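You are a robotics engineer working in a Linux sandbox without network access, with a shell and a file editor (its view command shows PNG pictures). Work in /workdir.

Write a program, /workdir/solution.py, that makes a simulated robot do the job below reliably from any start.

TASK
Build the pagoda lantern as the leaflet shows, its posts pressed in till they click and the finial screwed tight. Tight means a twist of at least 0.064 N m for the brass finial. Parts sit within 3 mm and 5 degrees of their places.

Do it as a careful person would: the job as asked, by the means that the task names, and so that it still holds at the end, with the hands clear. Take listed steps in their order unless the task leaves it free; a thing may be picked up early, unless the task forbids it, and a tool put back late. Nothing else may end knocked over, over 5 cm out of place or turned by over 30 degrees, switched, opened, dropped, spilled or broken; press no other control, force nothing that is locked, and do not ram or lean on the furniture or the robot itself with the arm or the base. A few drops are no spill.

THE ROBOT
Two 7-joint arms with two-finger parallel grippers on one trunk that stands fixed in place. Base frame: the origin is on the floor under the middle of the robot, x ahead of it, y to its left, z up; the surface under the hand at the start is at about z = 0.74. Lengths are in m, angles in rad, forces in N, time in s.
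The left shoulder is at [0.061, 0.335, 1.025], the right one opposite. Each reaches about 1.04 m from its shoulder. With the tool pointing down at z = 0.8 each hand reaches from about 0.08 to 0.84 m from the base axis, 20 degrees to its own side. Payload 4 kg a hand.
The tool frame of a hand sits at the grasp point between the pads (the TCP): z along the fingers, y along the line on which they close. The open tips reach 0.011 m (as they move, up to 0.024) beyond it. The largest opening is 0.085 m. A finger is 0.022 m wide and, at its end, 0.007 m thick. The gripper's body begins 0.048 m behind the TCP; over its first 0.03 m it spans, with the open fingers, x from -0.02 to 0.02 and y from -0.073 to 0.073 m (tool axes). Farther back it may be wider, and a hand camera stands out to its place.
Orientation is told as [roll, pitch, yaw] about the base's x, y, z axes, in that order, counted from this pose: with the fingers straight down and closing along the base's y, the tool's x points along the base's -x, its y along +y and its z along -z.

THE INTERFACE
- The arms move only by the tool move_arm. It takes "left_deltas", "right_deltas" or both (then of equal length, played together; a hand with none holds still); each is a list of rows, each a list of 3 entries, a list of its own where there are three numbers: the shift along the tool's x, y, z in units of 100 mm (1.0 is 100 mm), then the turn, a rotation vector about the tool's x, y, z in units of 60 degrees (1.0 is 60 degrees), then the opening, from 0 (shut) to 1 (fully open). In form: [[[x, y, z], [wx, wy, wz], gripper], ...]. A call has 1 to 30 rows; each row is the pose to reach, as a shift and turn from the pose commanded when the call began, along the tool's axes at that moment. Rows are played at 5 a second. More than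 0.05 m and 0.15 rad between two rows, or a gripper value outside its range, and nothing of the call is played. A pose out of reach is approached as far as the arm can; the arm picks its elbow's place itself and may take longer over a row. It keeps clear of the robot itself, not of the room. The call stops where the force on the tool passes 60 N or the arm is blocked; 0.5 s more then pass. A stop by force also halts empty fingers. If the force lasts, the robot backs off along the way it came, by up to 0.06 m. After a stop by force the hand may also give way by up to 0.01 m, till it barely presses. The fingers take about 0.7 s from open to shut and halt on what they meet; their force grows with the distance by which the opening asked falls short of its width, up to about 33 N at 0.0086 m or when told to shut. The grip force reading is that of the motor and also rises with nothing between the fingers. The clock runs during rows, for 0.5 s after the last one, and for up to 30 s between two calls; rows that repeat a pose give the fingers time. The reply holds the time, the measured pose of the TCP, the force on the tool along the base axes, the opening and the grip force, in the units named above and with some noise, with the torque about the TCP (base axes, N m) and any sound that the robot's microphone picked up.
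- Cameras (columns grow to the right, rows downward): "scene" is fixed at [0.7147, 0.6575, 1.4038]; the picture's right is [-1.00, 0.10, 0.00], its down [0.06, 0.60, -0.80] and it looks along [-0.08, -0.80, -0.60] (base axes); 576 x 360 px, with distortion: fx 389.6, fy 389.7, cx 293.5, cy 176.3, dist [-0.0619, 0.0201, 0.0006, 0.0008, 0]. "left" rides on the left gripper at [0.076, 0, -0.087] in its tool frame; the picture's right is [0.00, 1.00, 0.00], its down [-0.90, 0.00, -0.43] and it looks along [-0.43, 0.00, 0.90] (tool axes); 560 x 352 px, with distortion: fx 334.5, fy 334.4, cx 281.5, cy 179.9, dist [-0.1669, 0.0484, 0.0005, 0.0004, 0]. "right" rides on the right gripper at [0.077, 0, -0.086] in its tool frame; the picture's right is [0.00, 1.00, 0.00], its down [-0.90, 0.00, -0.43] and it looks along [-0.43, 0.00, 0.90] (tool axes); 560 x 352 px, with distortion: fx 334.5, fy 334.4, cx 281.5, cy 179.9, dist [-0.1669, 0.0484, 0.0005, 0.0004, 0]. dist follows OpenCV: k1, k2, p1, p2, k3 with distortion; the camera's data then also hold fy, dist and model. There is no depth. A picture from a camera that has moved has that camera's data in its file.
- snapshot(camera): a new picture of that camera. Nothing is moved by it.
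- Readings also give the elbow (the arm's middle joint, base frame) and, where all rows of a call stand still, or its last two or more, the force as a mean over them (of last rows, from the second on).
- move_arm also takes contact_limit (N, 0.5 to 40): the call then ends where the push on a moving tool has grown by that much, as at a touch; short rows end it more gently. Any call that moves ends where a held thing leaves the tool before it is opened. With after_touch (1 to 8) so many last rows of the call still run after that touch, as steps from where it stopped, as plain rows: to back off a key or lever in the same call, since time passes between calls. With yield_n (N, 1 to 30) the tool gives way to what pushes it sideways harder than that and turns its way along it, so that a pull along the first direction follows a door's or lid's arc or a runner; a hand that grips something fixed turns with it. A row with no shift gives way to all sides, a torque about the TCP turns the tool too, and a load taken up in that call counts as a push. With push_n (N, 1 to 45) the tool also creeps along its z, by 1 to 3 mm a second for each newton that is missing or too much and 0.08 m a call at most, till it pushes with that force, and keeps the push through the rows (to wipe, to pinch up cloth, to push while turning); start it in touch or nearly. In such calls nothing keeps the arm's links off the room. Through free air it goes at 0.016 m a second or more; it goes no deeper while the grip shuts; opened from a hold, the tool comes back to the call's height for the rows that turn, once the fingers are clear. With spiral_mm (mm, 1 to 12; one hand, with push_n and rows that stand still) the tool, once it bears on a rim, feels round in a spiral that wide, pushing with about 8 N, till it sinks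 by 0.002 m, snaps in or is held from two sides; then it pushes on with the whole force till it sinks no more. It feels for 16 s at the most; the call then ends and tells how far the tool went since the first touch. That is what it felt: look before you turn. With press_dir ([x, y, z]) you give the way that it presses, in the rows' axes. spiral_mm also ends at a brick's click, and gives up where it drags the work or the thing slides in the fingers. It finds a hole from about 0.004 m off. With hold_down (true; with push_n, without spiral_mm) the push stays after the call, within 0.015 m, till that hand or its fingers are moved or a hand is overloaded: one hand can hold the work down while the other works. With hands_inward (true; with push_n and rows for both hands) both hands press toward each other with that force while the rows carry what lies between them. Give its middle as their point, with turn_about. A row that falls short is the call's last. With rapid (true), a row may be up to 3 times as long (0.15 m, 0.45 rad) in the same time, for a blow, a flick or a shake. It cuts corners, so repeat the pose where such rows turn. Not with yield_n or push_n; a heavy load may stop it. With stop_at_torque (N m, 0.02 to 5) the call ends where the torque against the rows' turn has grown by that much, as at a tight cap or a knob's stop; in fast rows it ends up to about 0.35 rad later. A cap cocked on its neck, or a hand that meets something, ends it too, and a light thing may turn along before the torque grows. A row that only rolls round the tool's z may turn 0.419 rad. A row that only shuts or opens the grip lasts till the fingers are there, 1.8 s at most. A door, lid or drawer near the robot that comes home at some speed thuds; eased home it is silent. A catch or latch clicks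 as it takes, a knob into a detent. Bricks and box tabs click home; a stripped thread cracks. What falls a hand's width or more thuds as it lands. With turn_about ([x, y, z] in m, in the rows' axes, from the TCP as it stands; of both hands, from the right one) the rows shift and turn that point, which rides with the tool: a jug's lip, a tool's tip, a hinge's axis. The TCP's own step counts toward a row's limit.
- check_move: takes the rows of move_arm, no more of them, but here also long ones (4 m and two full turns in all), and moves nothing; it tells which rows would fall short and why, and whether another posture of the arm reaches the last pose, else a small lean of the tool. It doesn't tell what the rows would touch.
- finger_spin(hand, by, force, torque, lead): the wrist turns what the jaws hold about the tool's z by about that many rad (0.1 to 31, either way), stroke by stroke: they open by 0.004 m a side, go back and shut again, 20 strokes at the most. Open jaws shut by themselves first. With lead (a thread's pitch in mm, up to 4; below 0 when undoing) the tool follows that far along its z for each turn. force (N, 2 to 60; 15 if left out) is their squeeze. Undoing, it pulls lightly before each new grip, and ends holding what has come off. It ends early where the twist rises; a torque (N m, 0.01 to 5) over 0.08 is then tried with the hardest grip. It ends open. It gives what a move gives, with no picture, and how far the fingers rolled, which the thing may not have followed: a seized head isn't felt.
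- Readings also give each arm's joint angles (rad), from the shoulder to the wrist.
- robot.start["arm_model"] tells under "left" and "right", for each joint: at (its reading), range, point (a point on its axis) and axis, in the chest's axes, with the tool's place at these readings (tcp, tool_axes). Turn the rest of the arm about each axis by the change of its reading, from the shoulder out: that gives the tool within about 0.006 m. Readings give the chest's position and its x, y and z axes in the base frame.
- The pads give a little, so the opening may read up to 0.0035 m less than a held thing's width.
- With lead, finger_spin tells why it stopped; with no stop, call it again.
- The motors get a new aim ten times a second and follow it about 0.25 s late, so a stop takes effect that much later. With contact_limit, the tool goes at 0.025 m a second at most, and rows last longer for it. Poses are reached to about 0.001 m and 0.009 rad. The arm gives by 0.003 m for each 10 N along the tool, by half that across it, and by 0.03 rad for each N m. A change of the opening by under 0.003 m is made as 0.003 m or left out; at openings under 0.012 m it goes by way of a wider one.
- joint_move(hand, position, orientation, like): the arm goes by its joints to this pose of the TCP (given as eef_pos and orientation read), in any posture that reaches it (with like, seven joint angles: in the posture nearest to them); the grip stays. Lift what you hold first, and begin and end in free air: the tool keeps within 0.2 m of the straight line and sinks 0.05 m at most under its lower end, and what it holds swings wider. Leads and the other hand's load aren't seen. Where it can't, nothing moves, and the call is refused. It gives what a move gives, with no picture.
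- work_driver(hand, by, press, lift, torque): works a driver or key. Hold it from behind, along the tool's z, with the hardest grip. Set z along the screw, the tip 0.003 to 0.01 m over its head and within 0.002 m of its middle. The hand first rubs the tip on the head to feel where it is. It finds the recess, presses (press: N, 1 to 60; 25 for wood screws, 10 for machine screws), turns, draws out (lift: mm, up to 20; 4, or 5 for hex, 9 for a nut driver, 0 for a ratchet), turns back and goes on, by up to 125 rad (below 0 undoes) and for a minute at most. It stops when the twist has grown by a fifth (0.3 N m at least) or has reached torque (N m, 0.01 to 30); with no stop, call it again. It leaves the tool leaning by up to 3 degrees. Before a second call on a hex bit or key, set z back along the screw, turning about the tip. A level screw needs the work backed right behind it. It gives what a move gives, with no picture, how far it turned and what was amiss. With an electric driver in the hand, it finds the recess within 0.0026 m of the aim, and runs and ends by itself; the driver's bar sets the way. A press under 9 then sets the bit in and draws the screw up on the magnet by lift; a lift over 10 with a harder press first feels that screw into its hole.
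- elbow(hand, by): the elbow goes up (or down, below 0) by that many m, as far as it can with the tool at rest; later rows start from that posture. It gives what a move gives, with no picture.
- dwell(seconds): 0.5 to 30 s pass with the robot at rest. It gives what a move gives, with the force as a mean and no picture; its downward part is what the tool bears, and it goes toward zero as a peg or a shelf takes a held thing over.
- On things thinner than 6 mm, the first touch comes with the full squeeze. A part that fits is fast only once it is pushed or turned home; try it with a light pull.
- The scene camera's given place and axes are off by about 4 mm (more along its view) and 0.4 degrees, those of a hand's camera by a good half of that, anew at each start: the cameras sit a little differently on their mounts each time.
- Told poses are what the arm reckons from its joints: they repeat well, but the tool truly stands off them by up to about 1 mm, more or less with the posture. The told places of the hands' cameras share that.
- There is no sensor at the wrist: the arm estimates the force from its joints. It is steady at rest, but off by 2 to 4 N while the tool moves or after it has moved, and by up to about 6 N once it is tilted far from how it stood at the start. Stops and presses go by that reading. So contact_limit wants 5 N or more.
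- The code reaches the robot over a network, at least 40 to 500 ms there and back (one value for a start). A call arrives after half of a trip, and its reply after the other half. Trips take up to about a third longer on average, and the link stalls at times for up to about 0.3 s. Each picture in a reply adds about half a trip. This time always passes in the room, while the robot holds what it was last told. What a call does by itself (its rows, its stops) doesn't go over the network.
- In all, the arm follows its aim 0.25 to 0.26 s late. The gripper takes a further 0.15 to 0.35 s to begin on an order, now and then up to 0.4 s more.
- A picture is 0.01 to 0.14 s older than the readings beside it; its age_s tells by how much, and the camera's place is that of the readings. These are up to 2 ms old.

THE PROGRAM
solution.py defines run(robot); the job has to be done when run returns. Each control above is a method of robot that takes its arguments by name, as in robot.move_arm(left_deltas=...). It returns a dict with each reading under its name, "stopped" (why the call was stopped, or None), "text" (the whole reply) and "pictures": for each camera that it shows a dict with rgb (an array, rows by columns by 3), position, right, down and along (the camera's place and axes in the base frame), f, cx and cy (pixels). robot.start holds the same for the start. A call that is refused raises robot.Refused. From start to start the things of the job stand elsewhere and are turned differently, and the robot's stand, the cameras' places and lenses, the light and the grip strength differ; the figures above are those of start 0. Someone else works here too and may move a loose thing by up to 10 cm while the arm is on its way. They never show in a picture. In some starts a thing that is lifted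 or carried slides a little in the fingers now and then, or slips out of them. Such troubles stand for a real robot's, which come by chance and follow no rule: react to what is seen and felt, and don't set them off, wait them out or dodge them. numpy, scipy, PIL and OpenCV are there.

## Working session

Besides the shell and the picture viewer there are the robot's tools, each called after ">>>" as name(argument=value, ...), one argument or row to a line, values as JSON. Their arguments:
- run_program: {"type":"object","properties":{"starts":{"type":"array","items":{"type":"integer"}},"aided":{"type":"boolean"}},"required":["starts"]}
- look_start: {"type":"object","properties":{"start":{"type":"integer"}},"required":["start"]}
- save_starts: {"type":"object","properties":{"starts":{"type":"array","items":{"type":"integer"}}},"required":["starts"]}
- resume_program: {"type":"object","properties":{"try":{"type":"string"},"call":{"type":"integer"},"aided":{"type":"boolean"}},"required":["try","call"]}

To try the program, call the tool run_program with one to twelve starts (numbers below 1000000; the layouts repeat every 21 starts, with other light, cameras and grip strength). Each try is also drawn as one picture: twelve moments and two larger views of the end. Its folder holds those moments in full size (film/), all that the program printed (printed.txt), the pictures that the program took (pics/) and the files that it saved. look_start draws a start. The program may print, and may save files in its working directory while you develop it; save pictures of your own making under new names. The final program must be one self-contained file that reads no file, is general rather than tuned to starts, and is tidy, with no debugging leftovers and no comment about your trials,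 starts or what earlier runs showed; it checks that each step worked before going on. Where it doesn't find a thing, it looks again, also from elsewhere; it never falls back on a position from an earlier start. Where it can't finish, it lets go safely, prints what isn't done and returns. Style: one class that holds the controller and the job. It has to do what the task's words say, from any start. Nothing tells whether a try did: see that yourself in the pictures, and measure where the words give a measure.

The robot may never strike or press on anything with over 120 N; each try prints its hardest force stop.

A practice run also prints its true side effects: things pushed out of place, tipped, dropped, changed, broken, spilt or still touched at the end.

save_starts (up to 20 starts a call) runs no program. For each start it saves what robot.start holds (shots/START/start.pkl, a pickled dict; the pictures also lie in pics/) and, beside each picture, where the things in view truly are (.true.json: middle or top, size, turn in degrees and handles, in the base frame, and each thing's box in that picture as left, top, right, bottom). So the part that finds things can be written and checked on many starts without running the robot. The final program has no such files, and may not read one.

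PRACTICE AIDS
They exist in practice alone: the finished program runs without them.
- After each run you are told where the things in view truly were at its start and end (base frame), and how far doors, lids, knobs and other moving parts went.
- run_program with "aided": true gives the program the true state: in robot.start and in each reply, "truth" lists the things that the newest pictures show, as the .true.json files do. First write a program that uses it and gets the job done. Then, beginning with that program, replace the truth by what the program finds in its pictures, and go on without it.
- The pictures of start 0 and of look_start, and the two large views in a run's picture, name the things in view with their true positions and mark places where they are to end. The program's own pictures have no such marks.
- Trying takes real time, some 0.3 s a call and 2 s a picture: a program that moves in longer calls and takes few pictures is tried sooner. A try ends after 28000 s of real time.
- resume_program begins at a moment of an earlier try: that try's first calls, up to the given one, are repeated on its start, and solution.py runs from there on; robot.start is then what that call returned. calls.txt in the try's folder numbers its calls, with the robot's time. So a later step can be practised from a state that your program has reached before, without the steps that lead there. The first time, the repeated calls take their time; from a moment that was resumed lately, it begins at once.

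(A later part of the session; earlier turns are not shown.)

>>> run_program(
  starts=[14,15,16,17,18,19,35,36,37,38,39,40],
  aided=true,
)

```text
start 14: the program ran to its end; ended at 849 s after 402 calls; force stops 0; side effects: none; picture: runs/023_start14/film.png
truly, at the start (base frame, m): lantern plinth middle [0.722, 0.076, 0.756], turned 174.0 degrees; fretwork pane middle [0.624, 0.349, 0.793], turned -6.0 degrees; fretwork pane middle [0.619, 0.299, 0.793], turned -6.0 degrees; fretwork pane middle [0.614, 0.249, 0.793], turned -6.0 degrees; fretwork pane middle [0.61, 0.199, 0.793], turned -6.0 degrees; pink votive middle [0.848, 0.183, 0.77], turned 171.0 degrees; pagoda roof middle [0.747, -0.118, 0.784], turned -91.0 degrees; grooved post middle [0.552, -0.136, 0.808], turned -97.0 degrees; grooved post middle [0.545, -0.195, 0.808], turned -97.0 degrees; grooved post middle [0.604, -0.203, 0.808], turned -97.0 degrees; grooved post middle [0.611, -0.143, 0.808], turned -97.0 degrees; brass finial middle [0.551, 0.093, 0.754], turned 121.0 degrees; pane block middle [0.617, 0.274, 0.753], turned -96.0 degrees; post block middle [0.578, -0.169, 0.751], turned -97.0 degrees; drip pan middle [0.61, -0.338, 0.765], turned -90.0 degrees; drip pan middle [0.61, -0.425, 0.765], turned -90.0 degrees
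truly, at the end (base frame, m): pagoda roof middle [0.713, 0.082, 0.904], turned -66.0 degrees; brass finial middle [0.713, 0.082, 0.959], turned 88.0 degrees; drip pan middle [0.61, -0.425, 0.765], turned -90.0 degrees; drip pan middle [0.61, -0.512, 0.765], turned -90.0 degrees; drip pan middle [0.61, -0.338, 0.765], turned -90.0 degrees; drip pan middle [0.688, -0.469, 0.765], turned -90.0 degrees; drip pan middle [0.688, -0.381, 0.765], turned -90.0 degrees; pane block middle [0.617, 0.274, 0.753], turned -95.0 degrees; peg board middle [0.7, -0.425, 0.753], turned -90.0 degrees; post block middle [0.578, -0.169, 0.751], turned -96.0 degrees
Done: the lantern is built.

start 15: the program ran to its end; ended at 1060 s after 400 calls; force stops 0; side effects: none; picture: runs/023_start15/film.png
truly, at the start (base frame, m): lantern plinth middle [0.677, 0.11, 0.756], turned -84.0 degrees; fretwork pane middle [0.591, 0.402, 0.793], turned 1.0 degrees; fretwork pane middle [0.592, 0.352, 0.793], turned 1.0 degrees; fretwork pane middle [0.593, 0.302, 0.793], turned 1.0 degrees; fretwork pane middle [0.594, 0.252, 0.793], turned 1.0 degrees; pink votive middle [0.711, 0.334, 0.77], turned -91.0 degrees; pagoda roof middle [0.762, -0.107, 0.784], turned -84.0 degrees; grooved post middle [0.567, -0.076, 0.808], turned -93.0 degrees; grooved post middle [0.564, -0.136, 0.808], turned -93.0 degrees; grooved post middle [0.624, -0.139, 0.808], turned -93.0 degrees; grooved post middle [0.627, -0.08, 0.808], turned -93.0 degrees; brass finial middle [0.815, 0.092, 0.754], turned -52.0 degrees; pane block middle [0.593, 0.327, 0.753], turned -89.0 degrees; post block middle [0.596, -0.108, 0.751], turned -93.0 degrees; drip pan middle [0.61, -0.288, 0.765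], turned -90.0 degrees; drip pan middle [0.688, -0.331, 0.765], turned -90.0 degrees
truly, at the end (base frame, m): lantern plinth middle [0.677, 0.104, 0.756], turned -82.0 degrees; fretwork pane middle [0.684, 0.054, 0.811], turned 8.0 degrees; fretwork pane middle [0.727, 0.11, 0.811], turned -82.0 degrees; pink votive middle [0.677, 0.104, 0.794], turned -84.0 degrees; pagoda roof middle [0.677, 0.104, 0.904], turned -82.0 degrees; grooved post middle [0.634, 0.047, 0.811], turned -82.0 degrees; grooved post middle [0.733, 0.061, 0.811], turned -83.0 degrees; brass finial middle [0.677, 0.104, 0.959], turned 154.0 degrees; drip pan middle [0.61, -0.462, 0.765], turned -90.0 degrees; drip pan middle [0.61, -0.375, 0.765], turned -90.0 degrees; pane block middle [0.593, 0.327, 0.753], turned -89.0 degrees; drip pan middle [0.688, -0.419, 0.765], turned -90.0 degrees; drip pan middle [0.61, -0.288, 0.765], turned -90.0 degrees; drip pan middle [0.688, -0.331, 0.765], turned -90.0 degrees; peg board middle [0.7, -0.375, 0.753], turned -90.0 degrees; candelabra foot middle [0.745, -0.67, 0.834], turned -90.0 degrees
Done: the lantern is built.

start 16: the program ran to its end; ended at 1199 s after 474 calls; force stops 0; side effects: none; picture: runs/023_start16/film.png
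truly, at the start (base frame, m): lantern plinth middle [0.64, -0.07, 0.756], turned -92.0 degrees; fretwork pane middle [0.58, 0.214, 0.793], turned -3.0 degrees; fretwork pane middle [0.578, 0.165, 0.793], turned -3.0 degrees; fretwork pane middle [0.575, 0.115, 0.793], turned -3.0 degrees; fretwork pane middle [0.573, 0.065, 0.793], turned -3.0 degrees; pink votive middle [0.772, -0.013, 0.77], turned 60.0 degrees; pagoda roof middle [0.783, -0.279, 0.784], turned -64.0 degrees; grooved post middle [0.557, -0.319, 0.808], turned -84.0 degrees; grooved post middle [0.563, -0.378, 0.808], turned -84.0 degrees; grooved post middle [0.623, -0.373, 0.808], turned -84.0 degrees; grooved post middle [0.617, -0.313, 0.808], turned -84.0 degrees; brass finial middle [0.762, -0.096, 0.754], turned -106.0 degrees; pane block middle [0.577, 0.14, 0.753], turned -93.0 degrees; post block middle [0.59, -0.346, 0.751], turned -84.0 degrees; drip pan middle [0.61, -0.488, 0.765], turned -90.0 degrees; drip pan middle [0.61, -0.575, 0.765], turned -90.0 degrees
truly, at the end (base frame, m): lantern plinth middle [0.64, -0.071, 0.756], turned -92.0 degrees; fretwork pane middle [0.642, -0.021, 0.811], turned -2.0 degrees; fretwork pane middle [0.639, -0.12, 0.811], turned -2.0 degrees; pink votive middle [0.64, -0.071, 0.794], turned 25.0 degrees; pagoda roof middle [0.64, -0.07, 0.904], turned -91.0 degrees; grooved post middle [0.589, -0.119, 0.811], turned -92.0 degrees; grooved post middle [0.592, -0.019, 0.811], turned -91.0 degrees; grooved post middle [0.692, -0.022, 0.811], turned -92.0 degrees; brass finial middle [0.64, -0.07, 0.959], turned -74.0 degrees; drip pan middle [0.61, -0.488, 0.765], turned -90.0 degrees; post block middle [0.589, -0.346, 0.751], turned -85.0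 degrees; drip pan middle [0.61, -0.575, 0.765], turned -90.0 degrees; drip pan middle [0.688, -0.531, 0.765], turned -90.0 degrees; drip pan middle [0.61, -0.662, 0.765], turned -90.0 degrees; drip pan middle [0.688, -0.619, 0.765], turned -90.0 degrees; peg board middle [0.7, -0.575, 0.753], turned -90.0 degrees
Setback: the pane slipped out of the fingers
Setback: the pane slipped out of the fingers
Setback: the roof slipped out of the fingers
Done: the lantern is built.

start 17: the program ran to its end; ended at 928 s after 423 calls; force stops 0; side effects: none; picture: runs/023_start17/film.png
truly, at the start (base frame, m): lantern plinth middle [0.644, -0.011, 0.756], turned -90.0 degrees; fretwork pane middle [0.588, 0.27, 0.793], turned -3.0 degrees; fretwork pane middle [0.585, 0.22, 0.793], turned -3.0 degrees; fretwork pane middle [0.582, 0.17, 0.793], turned -3.0 degrees; fretwork pane middle [0.579, 0.12, 0.793], turned -3.0 degrees; pink votive middle [0.695, 0.154, 0.77], turned -117.0 degrees; pagoda roof middle [0.772, -0.205, 0.784], turned -85.0 degrees; grooved post middle [0.582, -0.147, 0.808], turned -104.0 degrees; grooved post middle [0.567, -0.206, 0.808], turned -104.0 degrees; grooved post middle [0.626, -0.22, 0.808], turned -104.0 degrees; grooved post middle [0.64, -0.162, 0.808], turned -104.0 degrees; brass finial middle [0.791, -0.057, 0.754], turned -110.0 degrees; pane block middle [0.584, 0.195, 0.753], turned -93.0 degrees; post block middle [0.604, -0.184, 0.751], turned -104.0 degrees; drip pan middle [0.61, -0.438, 0.765], turned -90.0 degrees; drip pan middle [0.61, -0.525, 0.765], turned -90.0 degrees
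truly, at the end (base frame, m): lantern plinth middle [0.644, -0.011, 0.756], turned -90.0 degrees; pagoda roof middle [0.644, -0.011, 0.904], turned -89.0 degrees; brass finial middle [0.644, -0.011, 0.959], turned 123.0 degrees; drip pan middle [0.61, -0.438, 0.765], turned -90.0 degrees; drip pan middle [0.61, -0.525, 0.765], turned -90.0 degrees; drip pan middle [0.688, -0.481, 0.765], turned -90.0 degrees; drip pan middle [0.61, -0.612, 0.765], turned -90.0 degrees; drip pan middle [0.688, -0.569, 0.765], turned -90.0 degrees; peg board middle [0.7, -0.525, 0.753], turned -90.0 degrees; plain brass cup middle [0.785, -0.465, 0.771], turned -90.0 degrees; plain brass cup middle [0.785, -0.405, 0.771], turned -90.0 degrees; pane block middle [0.584, 0.195, 0.753], turned -93.0 degrees; plain brass cup middle [0.785, -0.525, 0.771], turned -90.0 degrees; post block middle [0.603, -0.183, 0.751], turned -104.0 degrees; plain brass cup middle [0.785, -0.585, 0.771], turned -90.0 degrees
Done: the lantern is built.

start 18: the program ran to its end; ended at 931 s after 375 calls; force stops 0; side effects: none; picture: runs/023_start18/film.png
truly, at the start (base frame, m): lantern plinth middle [0.603, -0.083, 0.756], turned -84.0 degrees; fretwork pane middle [0.637, 0.211, 0.793], turned 11.0 degrees; fretwork pane middle [0.647, 0.162, 0.793], turned 11.0 degrees; fretwork pane middle [0.656, 0.112, 0.793], turned 11.0 degrees; fretwork pane middle [0.666, 0.063, 0.793], turned 11.0 degrees; pink votive middle [0.832, 0.057, 0.77], turned 80.0 degrees; pagoda roof middle [0.788, -0.302, 0.784], turned -96.0 degrees; grooved post middle [0.579, -0.271, 0.808], turned -102.0 degrees; grooved post middle [0.566, -0.33, 0.808], turned -102.0 degrees; grooved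 post middle [0.625, -0.342, 0.808], turned -102.0 degrees; grooved post middle [0.637, -0.284, 0.808], turned -102.0 degrees; brass finial middle [0.773, -0.137, 0.754], turned 119.0 degrees; post block middle [0.602, -0.307, 0.751], turned -102.0 degrees; drip pan middle [0.61, -0.488, 0.765], turned -90.0 degrees; drip pan middle [0.61, -0.575, 0.765], turned -90.0 degrees; drip pan middle [0.688, -0.531, 0.765], turned -90.0 degrees
truly, at the end (base frame, m): lantern plinth middle [0.603, -0.083, 0.756], turned -85.0 degrees; fretwork pane middle [0.554, -0.088, 0.811], turned -84.0 degrees; fretwork pane middle [0.598, -0.033, 0.811], turned 5.0 degrees; fretwork pane middle [0.608, -0.133, 0.811], turned 6.0 degrees; fretwork pane middle [0.653, -0.078, 0.811], turned 96.0 degrees; pink votive middle [0.604, -0.083, 0.794], turned 118.0 degrees; pagoda roof middle [0.603, -0.083, 0.904], turned -84.0 degrees; grooved post middle [0.658, -0.128, 0.811], turned -84.0 degrees; grooved post middle [0.558, -0.138, 0.811], turned -85.0 degrees; grooved post middle [0.548, -0.038, 0.811], turned -85.0 degrees; grooved post middle [0.648, -0.028, 0.811], turned -85.0 degrees; brass finial middle [0.603, -0.083, 0.959], turned 109.0 degrees; drip pan middle [0.61, -0.488, 0.765], turned -90.0 degrees; drip pan middle [0.61, -0.575, 0.765], turned -90.0 degrees; post block middle [0.601, -0.307, 0.751], turned -103.0 degrees; drip pan middle [0.688, -0.531, 0.765], turned -90.0 degrees
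Done: the lantern is built.

start 19: the program ran to its end; ended at 944 s after 421 calls; force stops 0; side effects: none; picture: runs/023_start19/film.png
truly, at the start (base frame, m): lantern plinth middle [0.729, 0.126, 0.756], turned -100.0 degrees; fretwork pane middle [0.689, 0.408, 0.793], turned -2.0 degrees; fretwork pane middle [0.687, 0.358, 0.793], turned -2.0 degrees; fretwork pane middle [0.686, 0.308, 0.793], turned -2.0 degrees; fretwork pane middle [0.684, 0.258, 0.793], turned -2.0 degrees; pink votive middle [0.874, 0.074, 0.77], turned 51.0 degrees; pagoda roof middle [0.825, -0.086, 0.784], turned -94.0 degrees; grooved post middle [0.628, -0.05, 0.808], turned -97.0 degrees; grooved post middle [0.621, -0.109, 0.808], turned -97.0 degrees; grooved post middle [0.681, -0.116, 0.808], turned -97.0 degrees; grooved post middle [0.688, -0.057, 0.808], turned -97.0 degrees; brass finial middle [0.582, -0.265, 0.754], turned -109.0 degrees; drip pan middle [0.66, -0.288, 0.765], turned -90.0 degrees; post block middle [0.655, -0.083, 0.751], turned -97.0 degrees; drip pan middle [0.66, -0.375, 0.765], turned -90.0 degrees; drip pan middle [0.738, -0.331, 0.765], turned -90.0 degrees
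truly, at the end (base frame, m): lantern plinth middle [0.681, 0.123, 0.756], turned -76.0 degrees; fretwork pane middle [0.67, 0.171, 0.811], turned 14.0 degrees; pink votive middle [0.682, 0.124, 0.794], turned 109.0 degrees; pagoda roof middle [0.681, 0.123, 0.904], turned -76.0 degrees; grooved post middle [0.621, 0.159, 0.811], turned -76.0 degrees; grooved post middle [0.718, 0.183, 0.811], turned -77.0 degrees; brass finial middle [0.681, 0.123, 0.959], turned -175.0 degrees; drip pan middle [0.66, -0.462, 0.765], turned -90.0 degrees; drip pan middle [0.66, -0.375, 0.765], turned -90.0 degrees; drip pan middle [0.66, -0.288, 0.765], turned -90.0 degrees; pane block middle [0.686, 0.333, 0.753], turned -92.0 degrees; drip pan middle [0.738, -0.419, 0.765], turned -90.0 degrees; drip pan middle [0.738, -0.331, 0.765], turned -90.0 degrees; peg board middle [0.75, -0.375, 0.753], turned -90.0 degrees; plain brass cup middle [0.835, -0.435, 0.771], turned -90.0 degrees; blue-banded cup middle [0.835, -0.495, 0.771], turned -90.0 degrees
Done: the lantern is built.

start 35: the program ran to its end; ended at 872 s after 404 calls; force stops 0; side effects: none; picture: runs/023_start35/film.png
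truly, at the start (base frame, m): lantern plinth middle [0.722, 0.076, 0.756], turned 174.0 degrees; fretwork pane middle [0.624, 0.349, 0.793], turned -6.0 degrees; fretwork pane middle [0.619, 0.299, 0.793], turned -6.0 degrees; fretwork pane middle [0.614, 0.249, 0.793], turned -6.0 degrees; fretwork pane middle [0.61, 0.199, 0.793], turned -6.0 degrees; pink votive middle [0.848, 0.183, 0.77], turned 171.0 degrees; pagoda roof middle [0.747, -0.118, 0.784], turned -91.0 degrees; grooved post middle [0.552, -0.136, 0.808], turned -97.0 degrees; grooved post middle [0.545, -0.195, 0.808], turned -97.0 degrees; grooved post middle [0.604, -0.203, 0.808], turned -97.0 degrees; grooved post middle [0.611, -0.143, 0.808], turned -97.0 degrees; brass finial middle [0.551, 0.093, 0.754], turned 121.0 degrees; pane block middle [0.617, 0.274, 0.753], turned -96.0 degrees; post block middle [0.578, -0.169, 0.751], turned -97.0 degrees; drip pan middle [0.61, -0.338, 0.765], turned -90.0 degrees; drip pan middle [0.61, -0.425, 0.765], turned -90.0 degrees
truly, at the end (base frame, m): lantern plinth middle [0.701, 0.083, 0.756], turned -167.0 degrees; pagoda roof middle [0.701, 0.083, 0.904], turned -77.0 degrees; brass finial middle [0.701, 0.083, 0.959], turned 106.0 degrees; drip pan middle [0.61, -0.425, 0.765], turned -90.0 degrees; drip pan middle [0.61, -0.512, 0.765], turned -90.0 degrees; drip pan middle [0.61, -0.338, 0.765], turned -90.0 degrees; drip pan middle [0.688, -0.469, 0.765], turned -90.0 degrees; drip pan middle [0.688, -0.381, 0.765], turned -90.0 degrees; peg board middle [0.7, -0.425, 0.753], turned -90.0 degrees; pane block middle [0.617, 0.274, 0.753], turned -95.0 degrees; plain brass cup middle [0.785, -0.365, 0.771], turned -90.0 degrees; post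 block middle [0.577, -0.169, 0.751], turned -97.0 degrees; plain brass cup middle [0.785, -0.305, 0.771], turned -90.0 degrees
Done: the lantern is built.

start 36: the program ran to its end; ended at 837 s after 368 calls; force stops 0; side effects: none; picture: runs/023_start36/film.png
truly, at the start (base frame, m): lantern plinth middle [0.677, 0.11, 0.756], turned -84.0 degrees; fretwork pane middle [0.591, 0.402, 0.793], turned 1.0 degrees; fretwork pane middle [0.592, 0.352, 0.793], turned 1.0 degrees; fretwork pane middle [0.593, 0.302, 0.793], turned 1.0 degrees; fretwork pane middle [0.594, 0.252, 0.793], turned 1.0 degrees; pink votive middle [0.711, 0.334, 0.77], turned -91.0 degrees; pagoda roof middle [0.762, -0.107, 0.784], turned -84.0 degrees; grooved post middle [0.567, -0.076, 0.808], turned -93.0 degrees; grooved post middle [0.564, -0.136, 0.808], turned -93.0 degrees; grooved post middle [0.624, -0.139, 0.808], turned -93.0 degrees; grooved post middle [0.627, -0.08, 0.808], turned -93.0 degrees; brass finial middle [0.815, 0.092, 0.754], turned -52.0 degrees; pane block middle [0.593, 0.327, 0.753], turned -89.0 degrees; drip pan middle [0.61, -0.288, 0.765], turned -90.0 degrees; post block middle [0.596, -0.108, 0.751], turned -93.0 degrees; drip pan middle [0.61, -0.375, 0.765], turned -90.0 degrees
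truly, at the end (base frame, m): lantern plinth middle [0.681, 0.106, 0.756], turned -84.0 degrees; fretwork pane middle [0.676, 0.156, 0.811], turned 5.0 degrees; fretwork pane middle [0.632, 0.101, 0.811], turned -84.0 degrees; fretwork pane middle [0.686, 0.056, 0.811], turned 6.0 degrees; pink votive middle [0.681, 0.106, 0.794], turned -78.0 degrees; pagoda roof middle [0.681, 0.106, 0.904], turned -85.0 degrees; grooved post middle [0.626, 0.151, 0.811], turned -83.0 degrees; grooved post middle [0.636, 0.051, 0.811], turned -85.0 degrees; grooved post middle [0.736, 0.061, 0.811], turned -84.0 degrees; brass finial middle [0.681, 0.106, 0.959], turned 63.0 degrees; drip pan middle [0.61, -0.462, 0.765], turned -90.0 degrees; drip pan middle [0.61, -0.375, 0.765], turned -90.0 degrees; pane block middle [0.593, 0.328, 0.753], turned -89.0 degrees; drip pan middle [0.688, -0.419, 0.765], turned -90.0 degrees; drip pan middle [0.61, -0.288, 0.765], turned -90.0 degrees; drip pan middle [0.688, -0.331, 0.765], turned -90.0 degrees
Done: the lantern is built.

start 37: the program ran to its end; ended at 1098 s after 438 calls; force stops 0; side effects: none; picture: runs/023_start37/film.png
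truly, at the start (base frame, m): lantern plinth middle [0.64, -0.07, 0.756], turned -92.0 degrees; fretwork pane middle [0.58, 0.214, 0.793], turned -3.0 degrees; fretwork pane middle [0.578, 0.165, 0.793], turned -3.0 degrees; fretwork pane middle [0.575, 0.115, 0.793], turned -3.0 degrees; fretwork pane middle [0.573, 0.065, 0.793], turned -3.0 degrees; pink votive middle [0.772, -0.013, 0.77], turned 60.0 degrees; pagoda roof middle [0.783, -0.279, 0.784], turned -64.0 degrees; grooved post middle [0.557, -0.319, 0.808], turned -84.0 degrees; grooved post middle [0.563, -0.378, 0.808], turned -84.0 degrees; grooved post middle [0.623, -0.373, 0.808], turned -84.0 degrees; grooved post middle [0.617, -0.313, 0.808], turned -84.0 degrees; brass finial middle [0.762, -0.096, 0.754], turned -106.0 degrees; pane block middle [0.577, 0.14, 0.753], turned -93.0 degrees; post block middle [0.59, -0.346, 0.751], turned -84.0 degrees; drip pan middle [0.61, -0.488, 0.765], turned -90.0 degrees; drip pan middle [0.61, -0.575, 0.765], turned -90.0 degrees
truly, at the end (base frame, m): lantern plinth middle [0.64, -0.07, 0.756], turned -92.0 degrees; fretwork pane middle [0.639, -0.12, 0.811], turned -2.0 degrees; pagoda roof middle [0.64, -0.07, 0.904], turned -92.0 degrees; grooved post middle [0.589, -0.119, 0.811], turned -92.0 degrees; brass finial middle [0.64, -0.07, 0.959], turned 123.0 degrees; drip pan middle [0.61, -0.488, 0.765], turned -90.0 degrees; post block middle [0.589, -0.346, 0.751], turned -84.0 degrees; drip pan middle [0.61, -0.575, 0.765], turned -90.0 degrees; drip pan middle [0.688, -0.531, 0.765], turned -90.0 degrees; drip pan middle [0.61, -0.662, 0.765], turned -90.0 degrees; drip pan middle [0.688, -0.619, 0.765], turned -90.0 degrees; peg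 board middle [0.7, -0.575, 0.753], turned -90.0 degrees; plain brass cup middle [0.785, -0.455, 0.771], turned -90.0 degrees; plain brass cup middle [0.785, -0.515, 0.771], turned -90.0 degrees; plain brass cup middle [0.785, -0.575, 0.771], turned -90.0 degrees; plain brass cup middle [0.785, -0.635, 0.771], turned -90.0 degrees
Setback: something is in the way of the votive
Done: the lantern is built.

start 38: the program ran to its end; ended at 847 s after 391 calls; force stops 0; side effects: none; picture: runs/023_start38/film.png
truly, at the start (base frame, m): lantern plinth middle [0.644, -0.011, 0.756], turned -90.0 degrees; fretwork pane middle [0.588, 0.27, 0.793], turned -3.0 degrees; fretwork pane middle [0.585, 0.22, 0.793], turned -3.0 degrees; fretwork pane middle [0.582, 0.17, 0.793], turned -3.0 degrees; fretwork pane middle [0.579, 0.12, 0.793], turned -3.0 degrees; pink votive middle [0.695, 0.154, 0.77], turned -117.0 degrees; pagoda roof middle [0.772, -0.205, 0.784], turned -85.0 degrees; grooved post middle [0.582, -0.147, 0.808], turned -104.0 degrees; grooved post middle [0.567, -0.206, 0.808], turned -104.0 degrees; grooved post middle [0.626, -0.22, 0.808], turned -104.0 degrees; grooved post middle [0.64, -0.162, 0.808], turned -104.0 degrees; brass finial middle [0.791, -0.057, 0.754], turned -110.0 degrees; drip pan middle [0.61, -0.438, 0.765], turned -90.0 degrees; post block middle [0.604, -0.184, 0.751], turned -104.0 degrees; drip pan middle [0.61, -0.525, 0.765], turned -90.0 degrees; drip pan middle [0.688, -0.481, 0.765], turned -90.0 degrees
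truly, at the end (base frame, m): lantern plinth middle [0.644, -0.011, 0.756], turned -90.0 degrees; fretwork pane middle [0.644, 0.039, 0.811], turned 0.0 degrees; pagoda roof middle [0.644, -0.011, 0.904], turned -89.0 degrees; grooved post middle [0.594, 0.039, 0.811], turned -91.0 degrees; grooved post middle [0.694, 0.039, 0.811], turned -91.0 degrees; brass finial middle [0.644, -0.011, 0.959], turned 133.0 degrees; drip pan middle [0.61, -0.438, 0.765], turned -90.0 degrees; drip pan middle [0.61, -0.525, 0.765], turned -90.0 degrees; drip pan middle [0.688, -0.481, 0.765], turned -90.0 degrees; drip pan middle [0.61, -0.612, 0.765], turned -90.0 degrees; drip pan middle [0.688, -0.569, 0.765], turned -90.0 degrees; peg board middle [0.7, -0.525, 0.753], turned -90.0 degrees; plain brass cup middle [0.785, -0.465, 0.771], turned -90.0 degrees; plain brass cup middle [0.785, -0.405, 0.771], turned -90.0 degrees; pane block middle [0.583, 0.194, 0.753], turned -93.0 degrees; plain brass cup middle [0.785, -0.525, 0.771], turned -90.0 degrees
Done: the lantern is built.

start 39: the program ran to its end; ended at 1149 s after 470 calls; force stops 0; side effects: none; picture: runs/023_start39/film.png
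truly, at the start (base frame, m): lantern plinth middle [0.602, -0.083, 0.756], turned -84.0 degrees; fretwork pane middle [0.637, 0.21, 0.793], turned 11.0 degrees; fretwork pane middle [0.647, 0.161, 0.793], turned 11.0 degrees; fretwork pane middle [0.656, 0.112, 0.793], turned 11.0 degrees; fretwork pane middle [0.666, 0.063, 0.793], turned 11.0 degrees; pink votive middle [0.832, 0.057, 0.77], turned 80.0 degrees; pagoda roof middle [0.788, -0.302, 0.784], turned -96.0 degrees; grooved post middle [0.579, -0.271, 0.808], turned -102.0 degrees; grooved post middle [0.566, -0.33, 0.808], turned -102.0 degrees; grooved post middle [0.624, -0.343, 0.808], turned -102.0 degrees; grooved post middle [0.637, -0.284, 0.808], turned -102.0 degrees; brass finial middle [0.773, -0.137, 0.754], turned 119.0 degrees; post block middle [0.602, -0.307, 0.751], turned -102.0 degrees; pane block middle [0.652, 0.137, 0.753], turned -79.0 degrees; drip pan middle [0.61, -0.488, 0.765], turned -90.0 degrees; drip pan middle [0.61, -0.575, 0.765], turned -90.0 degrees
truly, at the end (base frame, m): lantern plinth middle [0.605, -0.087, 0.756], turned -88.0 degrees; fretwork pane middle [0.603, -0.036, 0.811], turned 3.0 degrees; fretwork pane middle [0.607, -0.137, 0.811], turned 3.0 degrees; pink votive middle [0.604, -0.087, 0.794], turned 50.0 degrees; pagoda roof middle [0.605, -0.087, 0.904], turned -87.0 degrees; grooved post middle [0.657, -0.135, 0.811], turned -89.0 degrees; grooved post middle [0.557, -0.139, 0.811], turned -88.0 degrees; grooved post middle [0.553, -0.039, 0.811], turned -88.0 degrees; grooved post middle [0.653, -0.035, 0.811], turned -89.0 degrees; brass finial middle [0.605, -0.087, 0.959], turned -72.0 degrees; drip pan middle [0.61, -0.488, 0.765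], turned -90.0 degrees; drip pan middle [0.61, -0.575, 0.765], turned -90.0 degrees; post block middle [0.601, -0.308, 0.751], turned -102.0 degrees; drip pan middle [0.688, -0.531, 0.765], turned -90.0 degrees; drip pan middle [0.61, -0.662, 0.765], turned -90.0 degrees; drip pan middle [0.688, -0.619, 0.765], turned -90.0 degrees
Setback: the finial slipped out of the fingers
Setback: the pane slipped out of the fingers
Setback: the pane is not in its place
Done: the lantern is built.

start 40: the program ran to its end; ended at 1171 s after 481 calls; force stops 0; side effects: none; picture: runs/023_start40/film.png
truly, at the start (base frame, m): lantern plinth middle [0.729, 0.126, 0.756], turned -100.0 degrees; fretwork pane middle [0.689, 0.408, 0.793], turned -2.0 degrees; fretwork pane middle [0.687, 0.358, 0.793], turned -2.0 degrees; fretwork pane middle [0.686, 0.308, 0.793], turned -2.0 degrees; fretwork pane middle [0.684, 0.258, 0.793], turned -2.0 degrees; pink votive middle [0.874, 0.074, 0.77], turned 51.0 degrees; pagoda roof middle [0.825, -0.086, 0.784], turned -94.0 degrees; grooved post middle [0.628, -0.05, 0.808], turned -97.0 degrees; grooved post middle [0.621, -0.109, 0.808], turned -97.0 degrees; grooved post middle [0.681, -0.116, 0.808], turned -97.0 degrees; grooved post middle [0.688, -0.057, 0.808], turned -97.0 degrees; brass finial middle [0.582, -0.265, 0.754], turned -109.0 degrees; post block middle [0.655, -0.083, 0.751], turned -97.0 degrees; drip pan middle [0.66, -0.288, 0.765], turned -90.0 degrees; drip pan middle [0.66, -0.375, 0.765], turned -90.0 degrees; pane block middle [0.686, 0.333, 0.753], turned -92.0 degrees
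truly, at the end (base frame, m): lantern plinth middle [0.697, 0.128, 0.756], turned -78.0 degrees; fretwork pane middle [0.688, 0.176, 0.811], turned 12.0 degrees; pink votive middle [0.698, 0.128, 0.794], turned 81.0 degrees; pagoda roof middle [0.698, 0.128, 0.904], turned -78.0 degrees; grooved post middle [0.638, 0.166, 0.811], turned -79.0 degrees; grooved post middle [0.736, 0.187, 0.811], turned -78.0 degrees; brass finial middle [0.698, 0.128, 0.959], turned 153.0 degrees; drip pan middle [0.66, -0.462, 0.765], turned -90.0 degrees; drip pan middle [0.66, -0.375, 0.765], turned -90.0 degrees; drip pan middle [0.66, -0.288, 0.765], turned -90.0 degrees; pane block middle [0.686, 0.333, 0.753], turned -92.0 degrees; drip pan middle [0.738, -0.419, 0.765], turned -90.0 degrees; drip pan middle [0.738, -0.331, 0.765], turned -90.0 degrees; peg board middle [0.75, -0.375, 0.753], turned -90.0 degrees; plain brass cup middle [0.835, -0.435, 0.771], turned -90.0 degrees; blue-banded cup middle [0.835, -0.495, 0.771], turned -90.0 degrees
Setback: the votive slipped out of the fingers
Setback: the votive slipped out of the fingers
Done: the lantern is built.
```

```bash
cd /workdir/runs; for s in 37 39; do echo == $s; grep -n -B6 -A14 Setback 023_start$s/log.txt | cut -c1-210 | grep -v "fit v.*\(block\|plinth\)" | head -70; done
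```

```text
== 37
56- 315.7 descend short 1.0 off [ 0.6 -0.3]
57- 315.7 lower post short 1.0 [0.688, -0.122, 0.866, -0.037, 0.096, -0.002]
58- 328.3 call move_arm ['heard: snap']
59- 328.3 push 15 F [-0.8, -0.9, 15.0]
60- 329.8 press post height 0.6 True
61- 334.9   fit v31 votive q 0.88 d [-0.2  0.2 -0. ] err [ 0.5 -0.  -0. ] tilt 0
62:Setback: something is in the way of the votive
64- 380.4   fit v39 roof q 0.92 d [-0.1 -0.1  0. ] err [0.1 0.2 0.5] tilt 0
67- 380.4   fit v39 votive q 0.88 d [0.1 0.  0. ] err [ 0.6  0.  -0. ] tilt 0
68- 380.4   fit v39 finial q 0.88 d [ 3.   3.5 -0. ] err [ 0.3 -0.3 -0.7] tilt 82
69- 380.4 map_table cpu 37
70- 398.6   fit v40 votive q 0.89 d [-0.5 -0.3 -0. ] err [ 0.2 -0.3 -0. ] tilt 0
71- 405.2   fit v41 votive q 0.74 d [0.4 0.1 0. ] err [0.4 0.1 0.7] tilt 0
72- 405.2 take votive right True cost 4.8 [0.769, -0.015, 0.801, 0.545, 0.3, -0.0] op 0.0396 cpu 39
73- 413.3 descend short 0.6 off [0.6 0.2]
74- 413.3 lower votive short 0.6 [0.708, 0.084, 0.802, 0.671, 0.3, 0.0]
75- 416.9 put_aside votive -> True [0.71  0.086 0.74 ] up 1.00
76- 432.9   fit v42 votive q 0.91 d [-0.3  0.   0. ] err [-0.3  0.   0. ] tilt 0
== 39
11-  85.0 map_table cpu 25
12-  85.0 bring_plinth_into_reach [ 0.602 -0.084  0.74 ] 0.09 cpu 26
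13- 115.0   fit v17 finial q 0.96 d [ 0.6  1.  -0. ] err [-0.1 -0.2 -0.7] tilt 85
14- 120.8   fit v18 finial q 0.70 d [0.1 0.6 0. ] err [ 0.3 -0.5 -0.6] tilt 85
15- 120.8 take finial left True cost 14.1 [0.772, -0.135, 0.769, -1.071, 0.53, -0.0] op 0.0266 cpu 28
16- 123.7 call move_arm ['stopped in row 9 (left hand): the held thing left the tool; the commanded pose is now the measured one']
17:Setback: the finial slipped out of the fingers
19- 159.2   fit v26 roof q 0.81 d [ 0.1 -0.3 -0. ] err [-1.3 -1.6  0.5] tilt 0
22- 159.2   fit v26 votive q 0.74 d [0.3 0.  0. ] err [ 0.3 -0.1  0. ] tilt 0
23- 159.2   fit v26 finial q 0.37 d [ 2.4  1.5 -0. ] err [ 0.4  6.4 -0.7] tilt 82
24- 159.2   fit v26 finial q 0.84 d [ 1.8 -2.8 -0. ] err [-0.4 -1.7 -0.7] tilt 82
25- 159.2 map_table cpu 34
26- 159.2 bring_plinth_into_reach [ 0.602 -0.084  0.74 ] 0.09 cpu 35
28- 174.0   fit v27 post q 0.99 d [-0.1  0.1 -0. ] err [-0.7 -0.1  0.5] tilt 0
29- 180.2   fit v28 post q 0.87 d [ 0.4 -0.7 -0. ] err [-1.3 -1.1  0.2] tilt 0
30- 180.2 take post right True cost 0.1 [0.621, -0.343, 0.862, -0.22, 0.2, -0.0] op 0.0158 cpu 37
--
116- 559.0   fit v54 pane q 0.99 d [ 0.   0.4 -0. ] err [ 0.3 -0.3 -0. ] tilt 0
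118- 564.2   fit v55 pane q 0.89 d [ 0.1  0.1 -0. ] err [ 1.  -0.3 -0. ] tilt 0
119- 570.3   fit v56 pane q 0.60 d [ 1.   0.7 -0. ] err [1.7 0.7 0.7] tilt 0
120- 570.3 take pane left True cost 1.2 [0.645, 0.16, 0.836, 0.191, 0.2, -0.0] op 0.0032 cpu 47
121- 572.4 call move_arm ['stopped in row 5 (left hand): the held thing left the tool; the commanded pose is now the measured one']
122:Setback: the pane slipped out of the fingers
124- 608.5   fit v64 roof q 0.75 d [-0.1 -0.   0. ] err [-1.4 -1.7  0.5] tilt 0
127- 608.5   fit v64 finial q 0.81 d [-0.5 -0.1  0. ] err [-0.9 -1.8 -0.7] tilt 82
128- 608.5   fit v64 pane q 0.81 d [0. 0. 0.] err [-0.  -0.2 -0. ] tilt 0
129- 608.5 map_table cpu 52
130- 623.2   fit v65 pane q 0.92 d [1.1 0.2 0. ] err [ 1.1 -0.  -0. ] tilt 0
131- 629.0   fit v66 pane q 0.64 d [ 0.3  0.9 -0. ] err [1.5 0.9 0.5] tilt 0
132- 629.0 take pane left True cost 1.2 [0.646, 0.16, 0.836, 0.192, 0.2, 0.0] op 0.0032 cpu 53
134- 637.8 descend short 106.1 off [ 0.1 -0.9]
135- 656.5 call move_arm ['the left tool went since the first touch: [0.0022, -0.002, -0.0801]']
136- 656.5 push 6 F [0.0, 1.0, -0.1]
137- 659.0 descend short 1.3 off [ 3.1 -3.2]
138- 659.0 lower pane short 1.3 [0.599, -0.041, 0.855, 0.22, 0.202, -0.005]
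140- 662.3   fit v68 pane q 0.34 d [ 0.3 -2.5 -0. ] err [ 0.3  2.7 -0. ] tilt 0
141:Setback: the pane is not in its place
143- 696.1   fit v76 roof q 0.83 d [0.  0.1 0. ] err [-1.3 -1.6  0.5] tilt 0
146- 696.1   fit v76 finial q 0.86 d [ 0.3  0.1 -0. ] err [-0.9 -1.7 -0.7] tilt 82
147- 696.1   fit v76 pane q 0.79 d [-0.8 -6.3 -0. ] err [-0.8 -1.1 -0. ] tilt 0
148- 696.1 map_table cpu 58
149- 708.8   fit v77 pane q 1.00 d [ 5.9  1.8 -0. ] err [ 5.1  0.8 -0. ] tilt 0
150- 714.4   fit v78 pane q 0.25 d [ 0.  -0.1  0. ] err [ 5.2  0.7 -0.3] tilt 0
151- 714.4 take pane right True cost 2.4 [0.606, -0.04, 0.854, 0.219, 0.0, -0.0] op 0.0032 cpu 59
153- 723.6 descend short 104.8 off [-0.1  0.6]
154- 745.2 call move_arm ['the right tool went since the first touch: [0.0051, 0.0006, -0.0799]']
155- 745.2 push 6 F [-0.4, 1.1, 1.3]
```

View /workdir/view/drop_post.png

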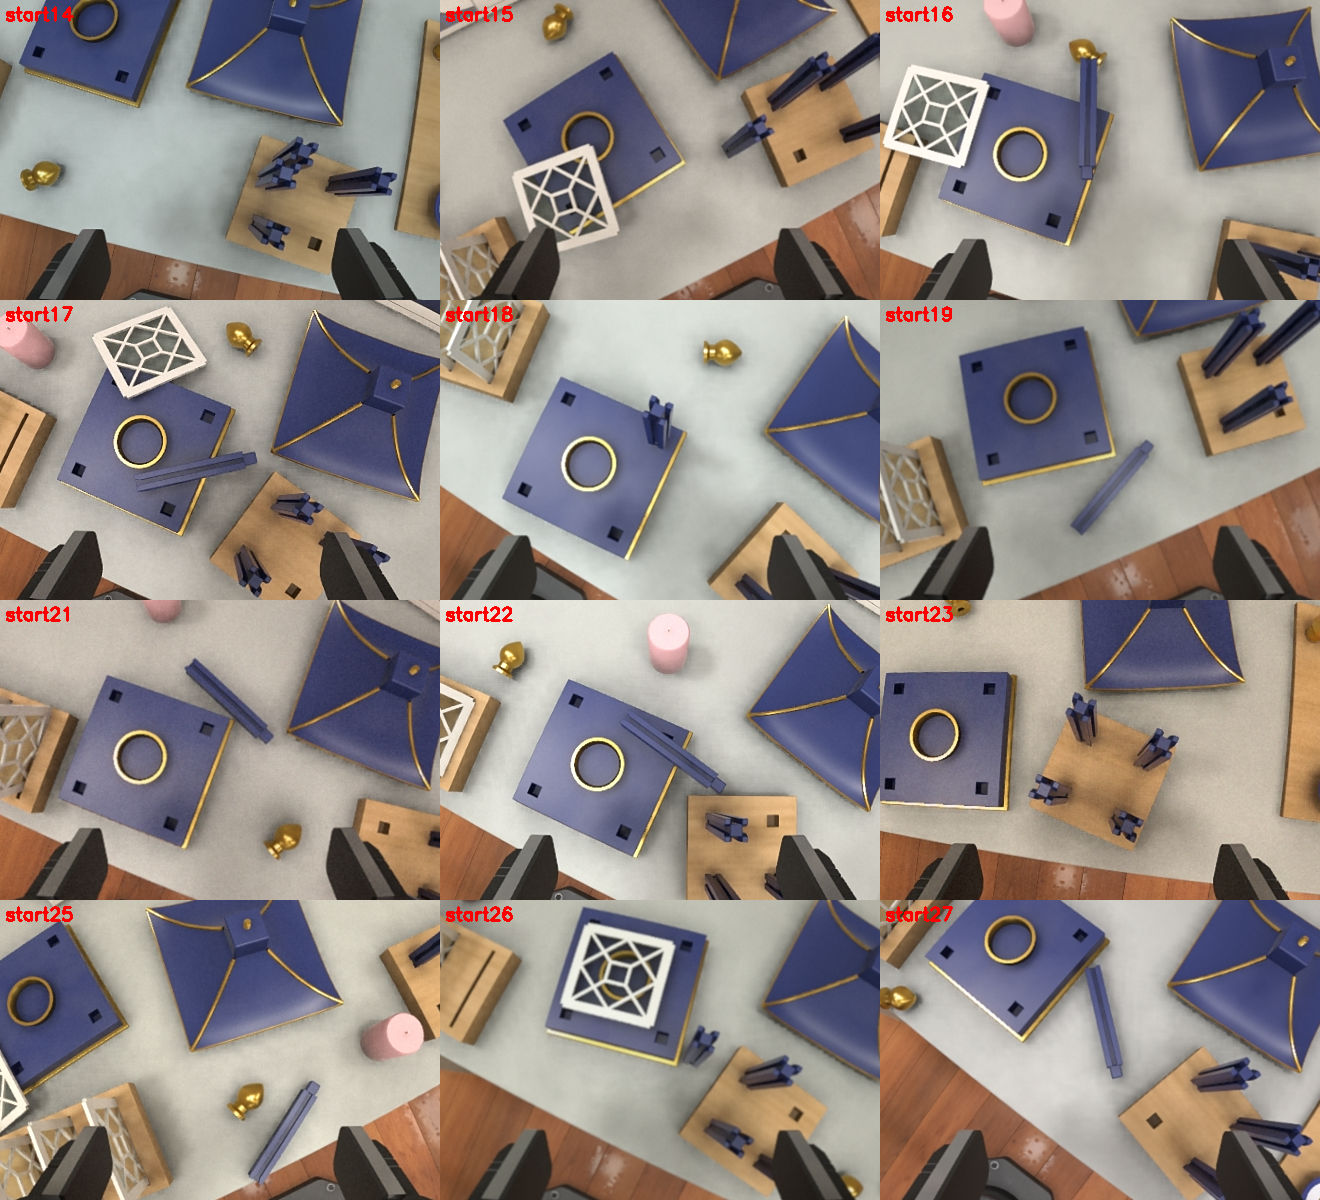

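```bash
cd /workdir/runs; awk '$2>330 && $2<345' 023_start37/q.txt | cut -c1-200; echo; sed -n '128,200p' 023_start39/log.txt | cut -c1-170; echo; grep -h "lower pane\|went since" 020_*/log.txt 023_*/log.txt | awk '{ if ($2=="call") s++; else n++ } END {print s, n}'; grep -c "went since" 020_*/log.txt 023_*/log.txt | tr '\n' ' '
```

```text
right 332.8 0.426 1.121 0.021 0.679 -0.014 1.045 -0.007 0.7689 -0.0146 0.8409 0.4066 0.297 -0.004 0.0 1.7 -2.0 -0.8
right 334.9 0.426 1.119 0.021 0.681 -0.016 1.042 -0.007 0.7691 -0.0148 0.8408 0.4066 0.298 -0.003 0.0543 1.5 -0.8 0.0
right 334.9 0.426 1.119 0.021 0.681 -0.016 1.042 -0.007 0.7691 -0.0148 0.8408 0.4066 0.298 -0.003 0.0543 1.5 -0.8 0.0
right 336.7 0.436 1.124 0.04 0.67 -0.021 1.049 -0.075 0.7696 -0.0137 0.8406 0.3406 0.299 0.007 0.0543 0.4 1.7 -0.1
right 339.7 0.44 1.157 0.044 0.71 -0.016 0.979 -0.079 0.7695 -0.0147 0.8055 0.3436 0.297 -0.002 0.0543 0.8 -1.6 2.4
right 344.6 0.904 0.105 0.284 1.784 0.335 0.866 -0.787 0.4827 -0.1184 1.0745 0.0066 0.503 0.001 0.0543 1.9 0.6 1.3

 608.5   fit v64 pane q 0.81 d [0. 0. 0.] err [-0.  -0.2 -0. ] tilt 0
 608.5 map_table cpu 52
 623.2   fit v65 pane q 0.92 d [1.1 0.2 0. ] err [ 1.1 -0.  -0. ] tilt 0
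 629.0   fit v66 pane q 0.64 d [ 0.3  0.9 -0. ] err [1.5 0.9 0.5] tilt 0
 629.0 take pane left True cost 1.2 [0.646, 0.16, 0.836, 0.192, 0.2, 0.0] op 0.0032 cpu 53
 633.0   fit v67 plinth q 0.76 d [1.6 0.7 0. ] err [ 1.4 -1.   0.5] tilt 0
 637.8 descend short 106.1 off [ 0.1 -0.9]
 656.5 call move_arm ['the left tool went since the first touch: [0.0022, -0.002, -0.0801]']
 656.5 push 6 F [0.0, 1.0, -0.1]
 659.0 descend short 1.3 off [ 3.1 -3.2]
 659.0 lower pane short 1.3 [0.599, -0.041, 0.855, 0.22, 0.202, -0.005]
 662.3   fit v68 plinth q 0.64 d [1.  0.4 0. ] err [ 1.4 -0.6  0.5] tilt 0
 662.3   fit v68 pane q 0.34 d [ 0.3 -2.5 -0. ] err [ 0.3  2.7 -0. ] tilt 0
Setback: the pane is not in its place
 696.1   fit v76 plinth q 0.63 d [-1.8 -0.3  0. ] err [-0.4 -0.9  0.5] tilt 0
 696.1   fit v76 roof q 0.83 d [0.  0.1 0. ] err [-1.3 -1.6  0.5] tilt 0
 696.1   fit v76 post block q 0.94 d [-0.1  0.   0. ] err [-0.9 -1.   0. ] tilt 0
 696.1   fit v76 pane block q 0.88 d [0.1 0.1 0. ] err [ 0.2 -0.  -0. ] tilt 0
 696.1   fit v76 finial q 0.86 d [ 0.3  0.1 -0. ] err [-0.9 -1.7 -0.7] tilt 82
 696.1   fit v76 pane q 0.79 d [-0.8 -6.3 -0. ] err [-0.8 -1.1 -0. ] tilt 0
 696.1 map_table cpu 58
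 708.8   fit v77 pane q 1.00 d [ 5.9  1.8 -0. ] err [ 5.1  0.8 -0. ] tilt 0
 714.4   fit v78 pane q 0.25 d [ 0.  -0.1  0. ] err [ 5.2  0.7 -0.3] tilt 0
 714.4 take pane right True cost 2.4 [0.606, -0.04, 0.854, 0.219, 0.0, -0.0] op 0.0032 cpu 59
 717.6   fit v79 plinth q 0.80 d [-0.3 -0.3  0. ] err [-0.7 -1.3  0.5] tilt 0
 723.6 descend short 104.8 off [-0.1  0.6]
 745.2 call move_arm ['the right tool went since the first touch: [0.0051, 0.0006, -0.0799]']
 745.2 push 6 F [-0.4, 1.1, 1.3]
 747.7 descend short 0.6 off [7.  2.7]
 747.7 lower pane short 0.6 [0.604, -0.035, 0.855, 0.091, 0.021, 0.014]
 751.0   fit v80 plinth q 0.66 d [-0.1 -0.1 -0. ] err [-0.8 -1.4  0.5] tilt 0
 751.0   fit v80 pane q 1.00 d [-1.   0.9 -0. ] err [-1.2 -0.6 -0. ] tilt 0
 756.6   fit v81 plinth q 0.66 d [-0.2 -0.2  0. ] err [-0.9 -1.6  0.5] tilt 0
 763.6   fit v82 roof q 0.92 d [-0.1  0.8  0. ] err [-1.5 -0.8  0.5] tilt 0
 769.6   fit v83 roof q 0.93 d [-0.2 -0.7 -0. ] err [-0.6 -0.6  0.2] tilt 0
 769.6 take roof right True cost 0.1 [0.784, -0.302, 0.826, -0.114, 0.2, 0.0] op 0.0320 cpu 62
 774.2   fit v84 roof q 0.93 d [-0.1 -0.  -0.2] err [-1.1 -0.2  0.2] tilt 0
 779.5 descend short 0.9 off [1.  0.4]
 779.5 lower roof short 0.9 [0.602, -0.086, 0.946, 0.093, 0.197, -0.002]
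 783.0   fit v85 plinth q 0.91 d [ 0.1 -0.1  0. ] err [-0.9 -1.6  0.5] tilt 0
 783.0   fit v85 roof q 0.92 d [-0. -0. -0.] err [-0.9 -0.6 -0.5] tilt 0
 791.1   fit v86 finial q 0.89 d [-0.2  1.  -0. ] err [-1.  -0.8 -0.7] tilt 82
 796.8   fit v87 finial q 0.71 d [-0.4 -0.   0. ] err [-0.4  0.4  0. ] tilt 83
 796.8 take finial right True cost 9.2 [0.662, -0.206, 0.769, -1.693, -0.57, -0.0] op 0.0263 cpu 63
 810.5 descend short 0.4 off [0.3 0.2]
 810.5 lower finial short 0.4 [0.548, 0.089, 0.769, -0.789, 0.906, 0.007]
 813.8 put_aside finial -> True [0.558 0.078 0.74 ] up 1.00
 817.8   fit v88 finial q 0.98 d [ 0.3 -1.7 -0. ] err [-1.7 -0.7 -0. ] tilt 0
 823.9   fit v89 finial q 0.82 d [ 0.2 -0.4 -0. ] err [-0.9 -0.5  0.2] tilt 0
 823.9 take finial right True cost 0.1 [0.558, 0.076, 0.77, 0.591, 0.1, 0.0] op 0.0263 cpu 64
 828.8   fit v90 finial q 0.87 d [0.7 0.1 1.4] err [ 0.1 -0.2  1.9] tilt 0
 828.8   fit v90 plinth q 0.90 d [ 0.1 -0.2 -0. ] err [-0.8 -1.9  0.5] tilt 0
 828.8   fit v90 roof q 0.91 d [-0.  0. -0.] err [-0.8 -0.9 -0.5] tilt 0
 836.6 descend short 1.5 off [0.5 0.5]
 836.6 lower finial short 1.5 [0.601, -0.087, 0.975, 0.428, 0.105, -0.002]
 841.4   fit v91 plinth q 0.88 d [-0.2 -0.   0. ] err [-0.9 -1.9  0.5] tilt 0
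 841.4   fit v91 finial q 0.90 d [-0.6 -0.1 -0. ] err [-1.6 -1.  -0. ] tilt 0
 865.4 call move_arm ['stopped in row 3 (right hand): the torque grew by the amount asked; the commanded pose is now the measured one']
 872.0 call move_arm ['stopped in row 4 (right hand): the torque grew by the amount asked; the commanded pose is now the measured one']
 895.7 call move_arm ['stopped in row 17 (right hand): the torque grew by the amount asked; the commanded pose is now the measured on']
 907.8 call move_arm ['stopped in row 14 (right hand): the torque grew by the amount asked; the commanded pose is now the measured on']
 941.8 call move_arm ['stopped in row 4 (right hand): the torque grew by the amount asked; the commanded pose is now the measured one']
 986.0 call move_arm ['stopped in row 3 (right hand): the torque grew by the amount asked; the commanded pose is now the measured one']
 997.6 call move_arm ['stopped in row 15 (right hand): the torque grew by the amount asked; the commanded pose is now the measured on']
1031.8 call move_arm ['stopped in row 4 (right hand): the torque grew by the amount asked; the commanded pose is now the measured one']
1054.0 call move_arm ['stopped in row 17 (right hand): the torque grew by the amount asked; the commanded pose is now the measured on']
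1063.8 call move_arm ['stopped in row 4 (right hand): the torque grew by the amount asked; the commanded pose is now the measured one']
1112.3 call move_arm ['stopped in row 14 (right hand): the torque grew by the amount asked; the commanded pose is now the measured on']
1127.7 call finger_spin ['fingers rolled: 0.035', 'strokes: 2', 'stopped: the twist at the wrist rose to the torque asked for']
1139.8 call finger_spin ['fingers rolled: 0.035', 'strokes: 2', 'stopped: the twist at the wrist rose to the torque asked for']
Done: the lantern is built.

47 93
020_start1/log.txt:0 020_start10/log.txt:4 020_start11/log.txt:2 020_start12/log.txt:2 020_start13/log.txt:1 020_start2/log.txt:3 020_start3/log.txt:2 020_start4/log.txt:3 020_start5/log.txt:1 020_start7/log.txt:0 020_start8/log.txt:2 020_start9/log.txt:0 023_start14/log.txt:1 023_start15/log.txt:4 023_start16/log.txt:1 023_start17/log.txt:1 023_start18/log.txt:3 023_start19/log.txt:3 023_start35/log.txt:1 023_start36/log.txt:2 023_start37/log.txt:0 023_start38/log.txt:1 023_start39/log.txt:6 023_start40/log.txt:4 
```

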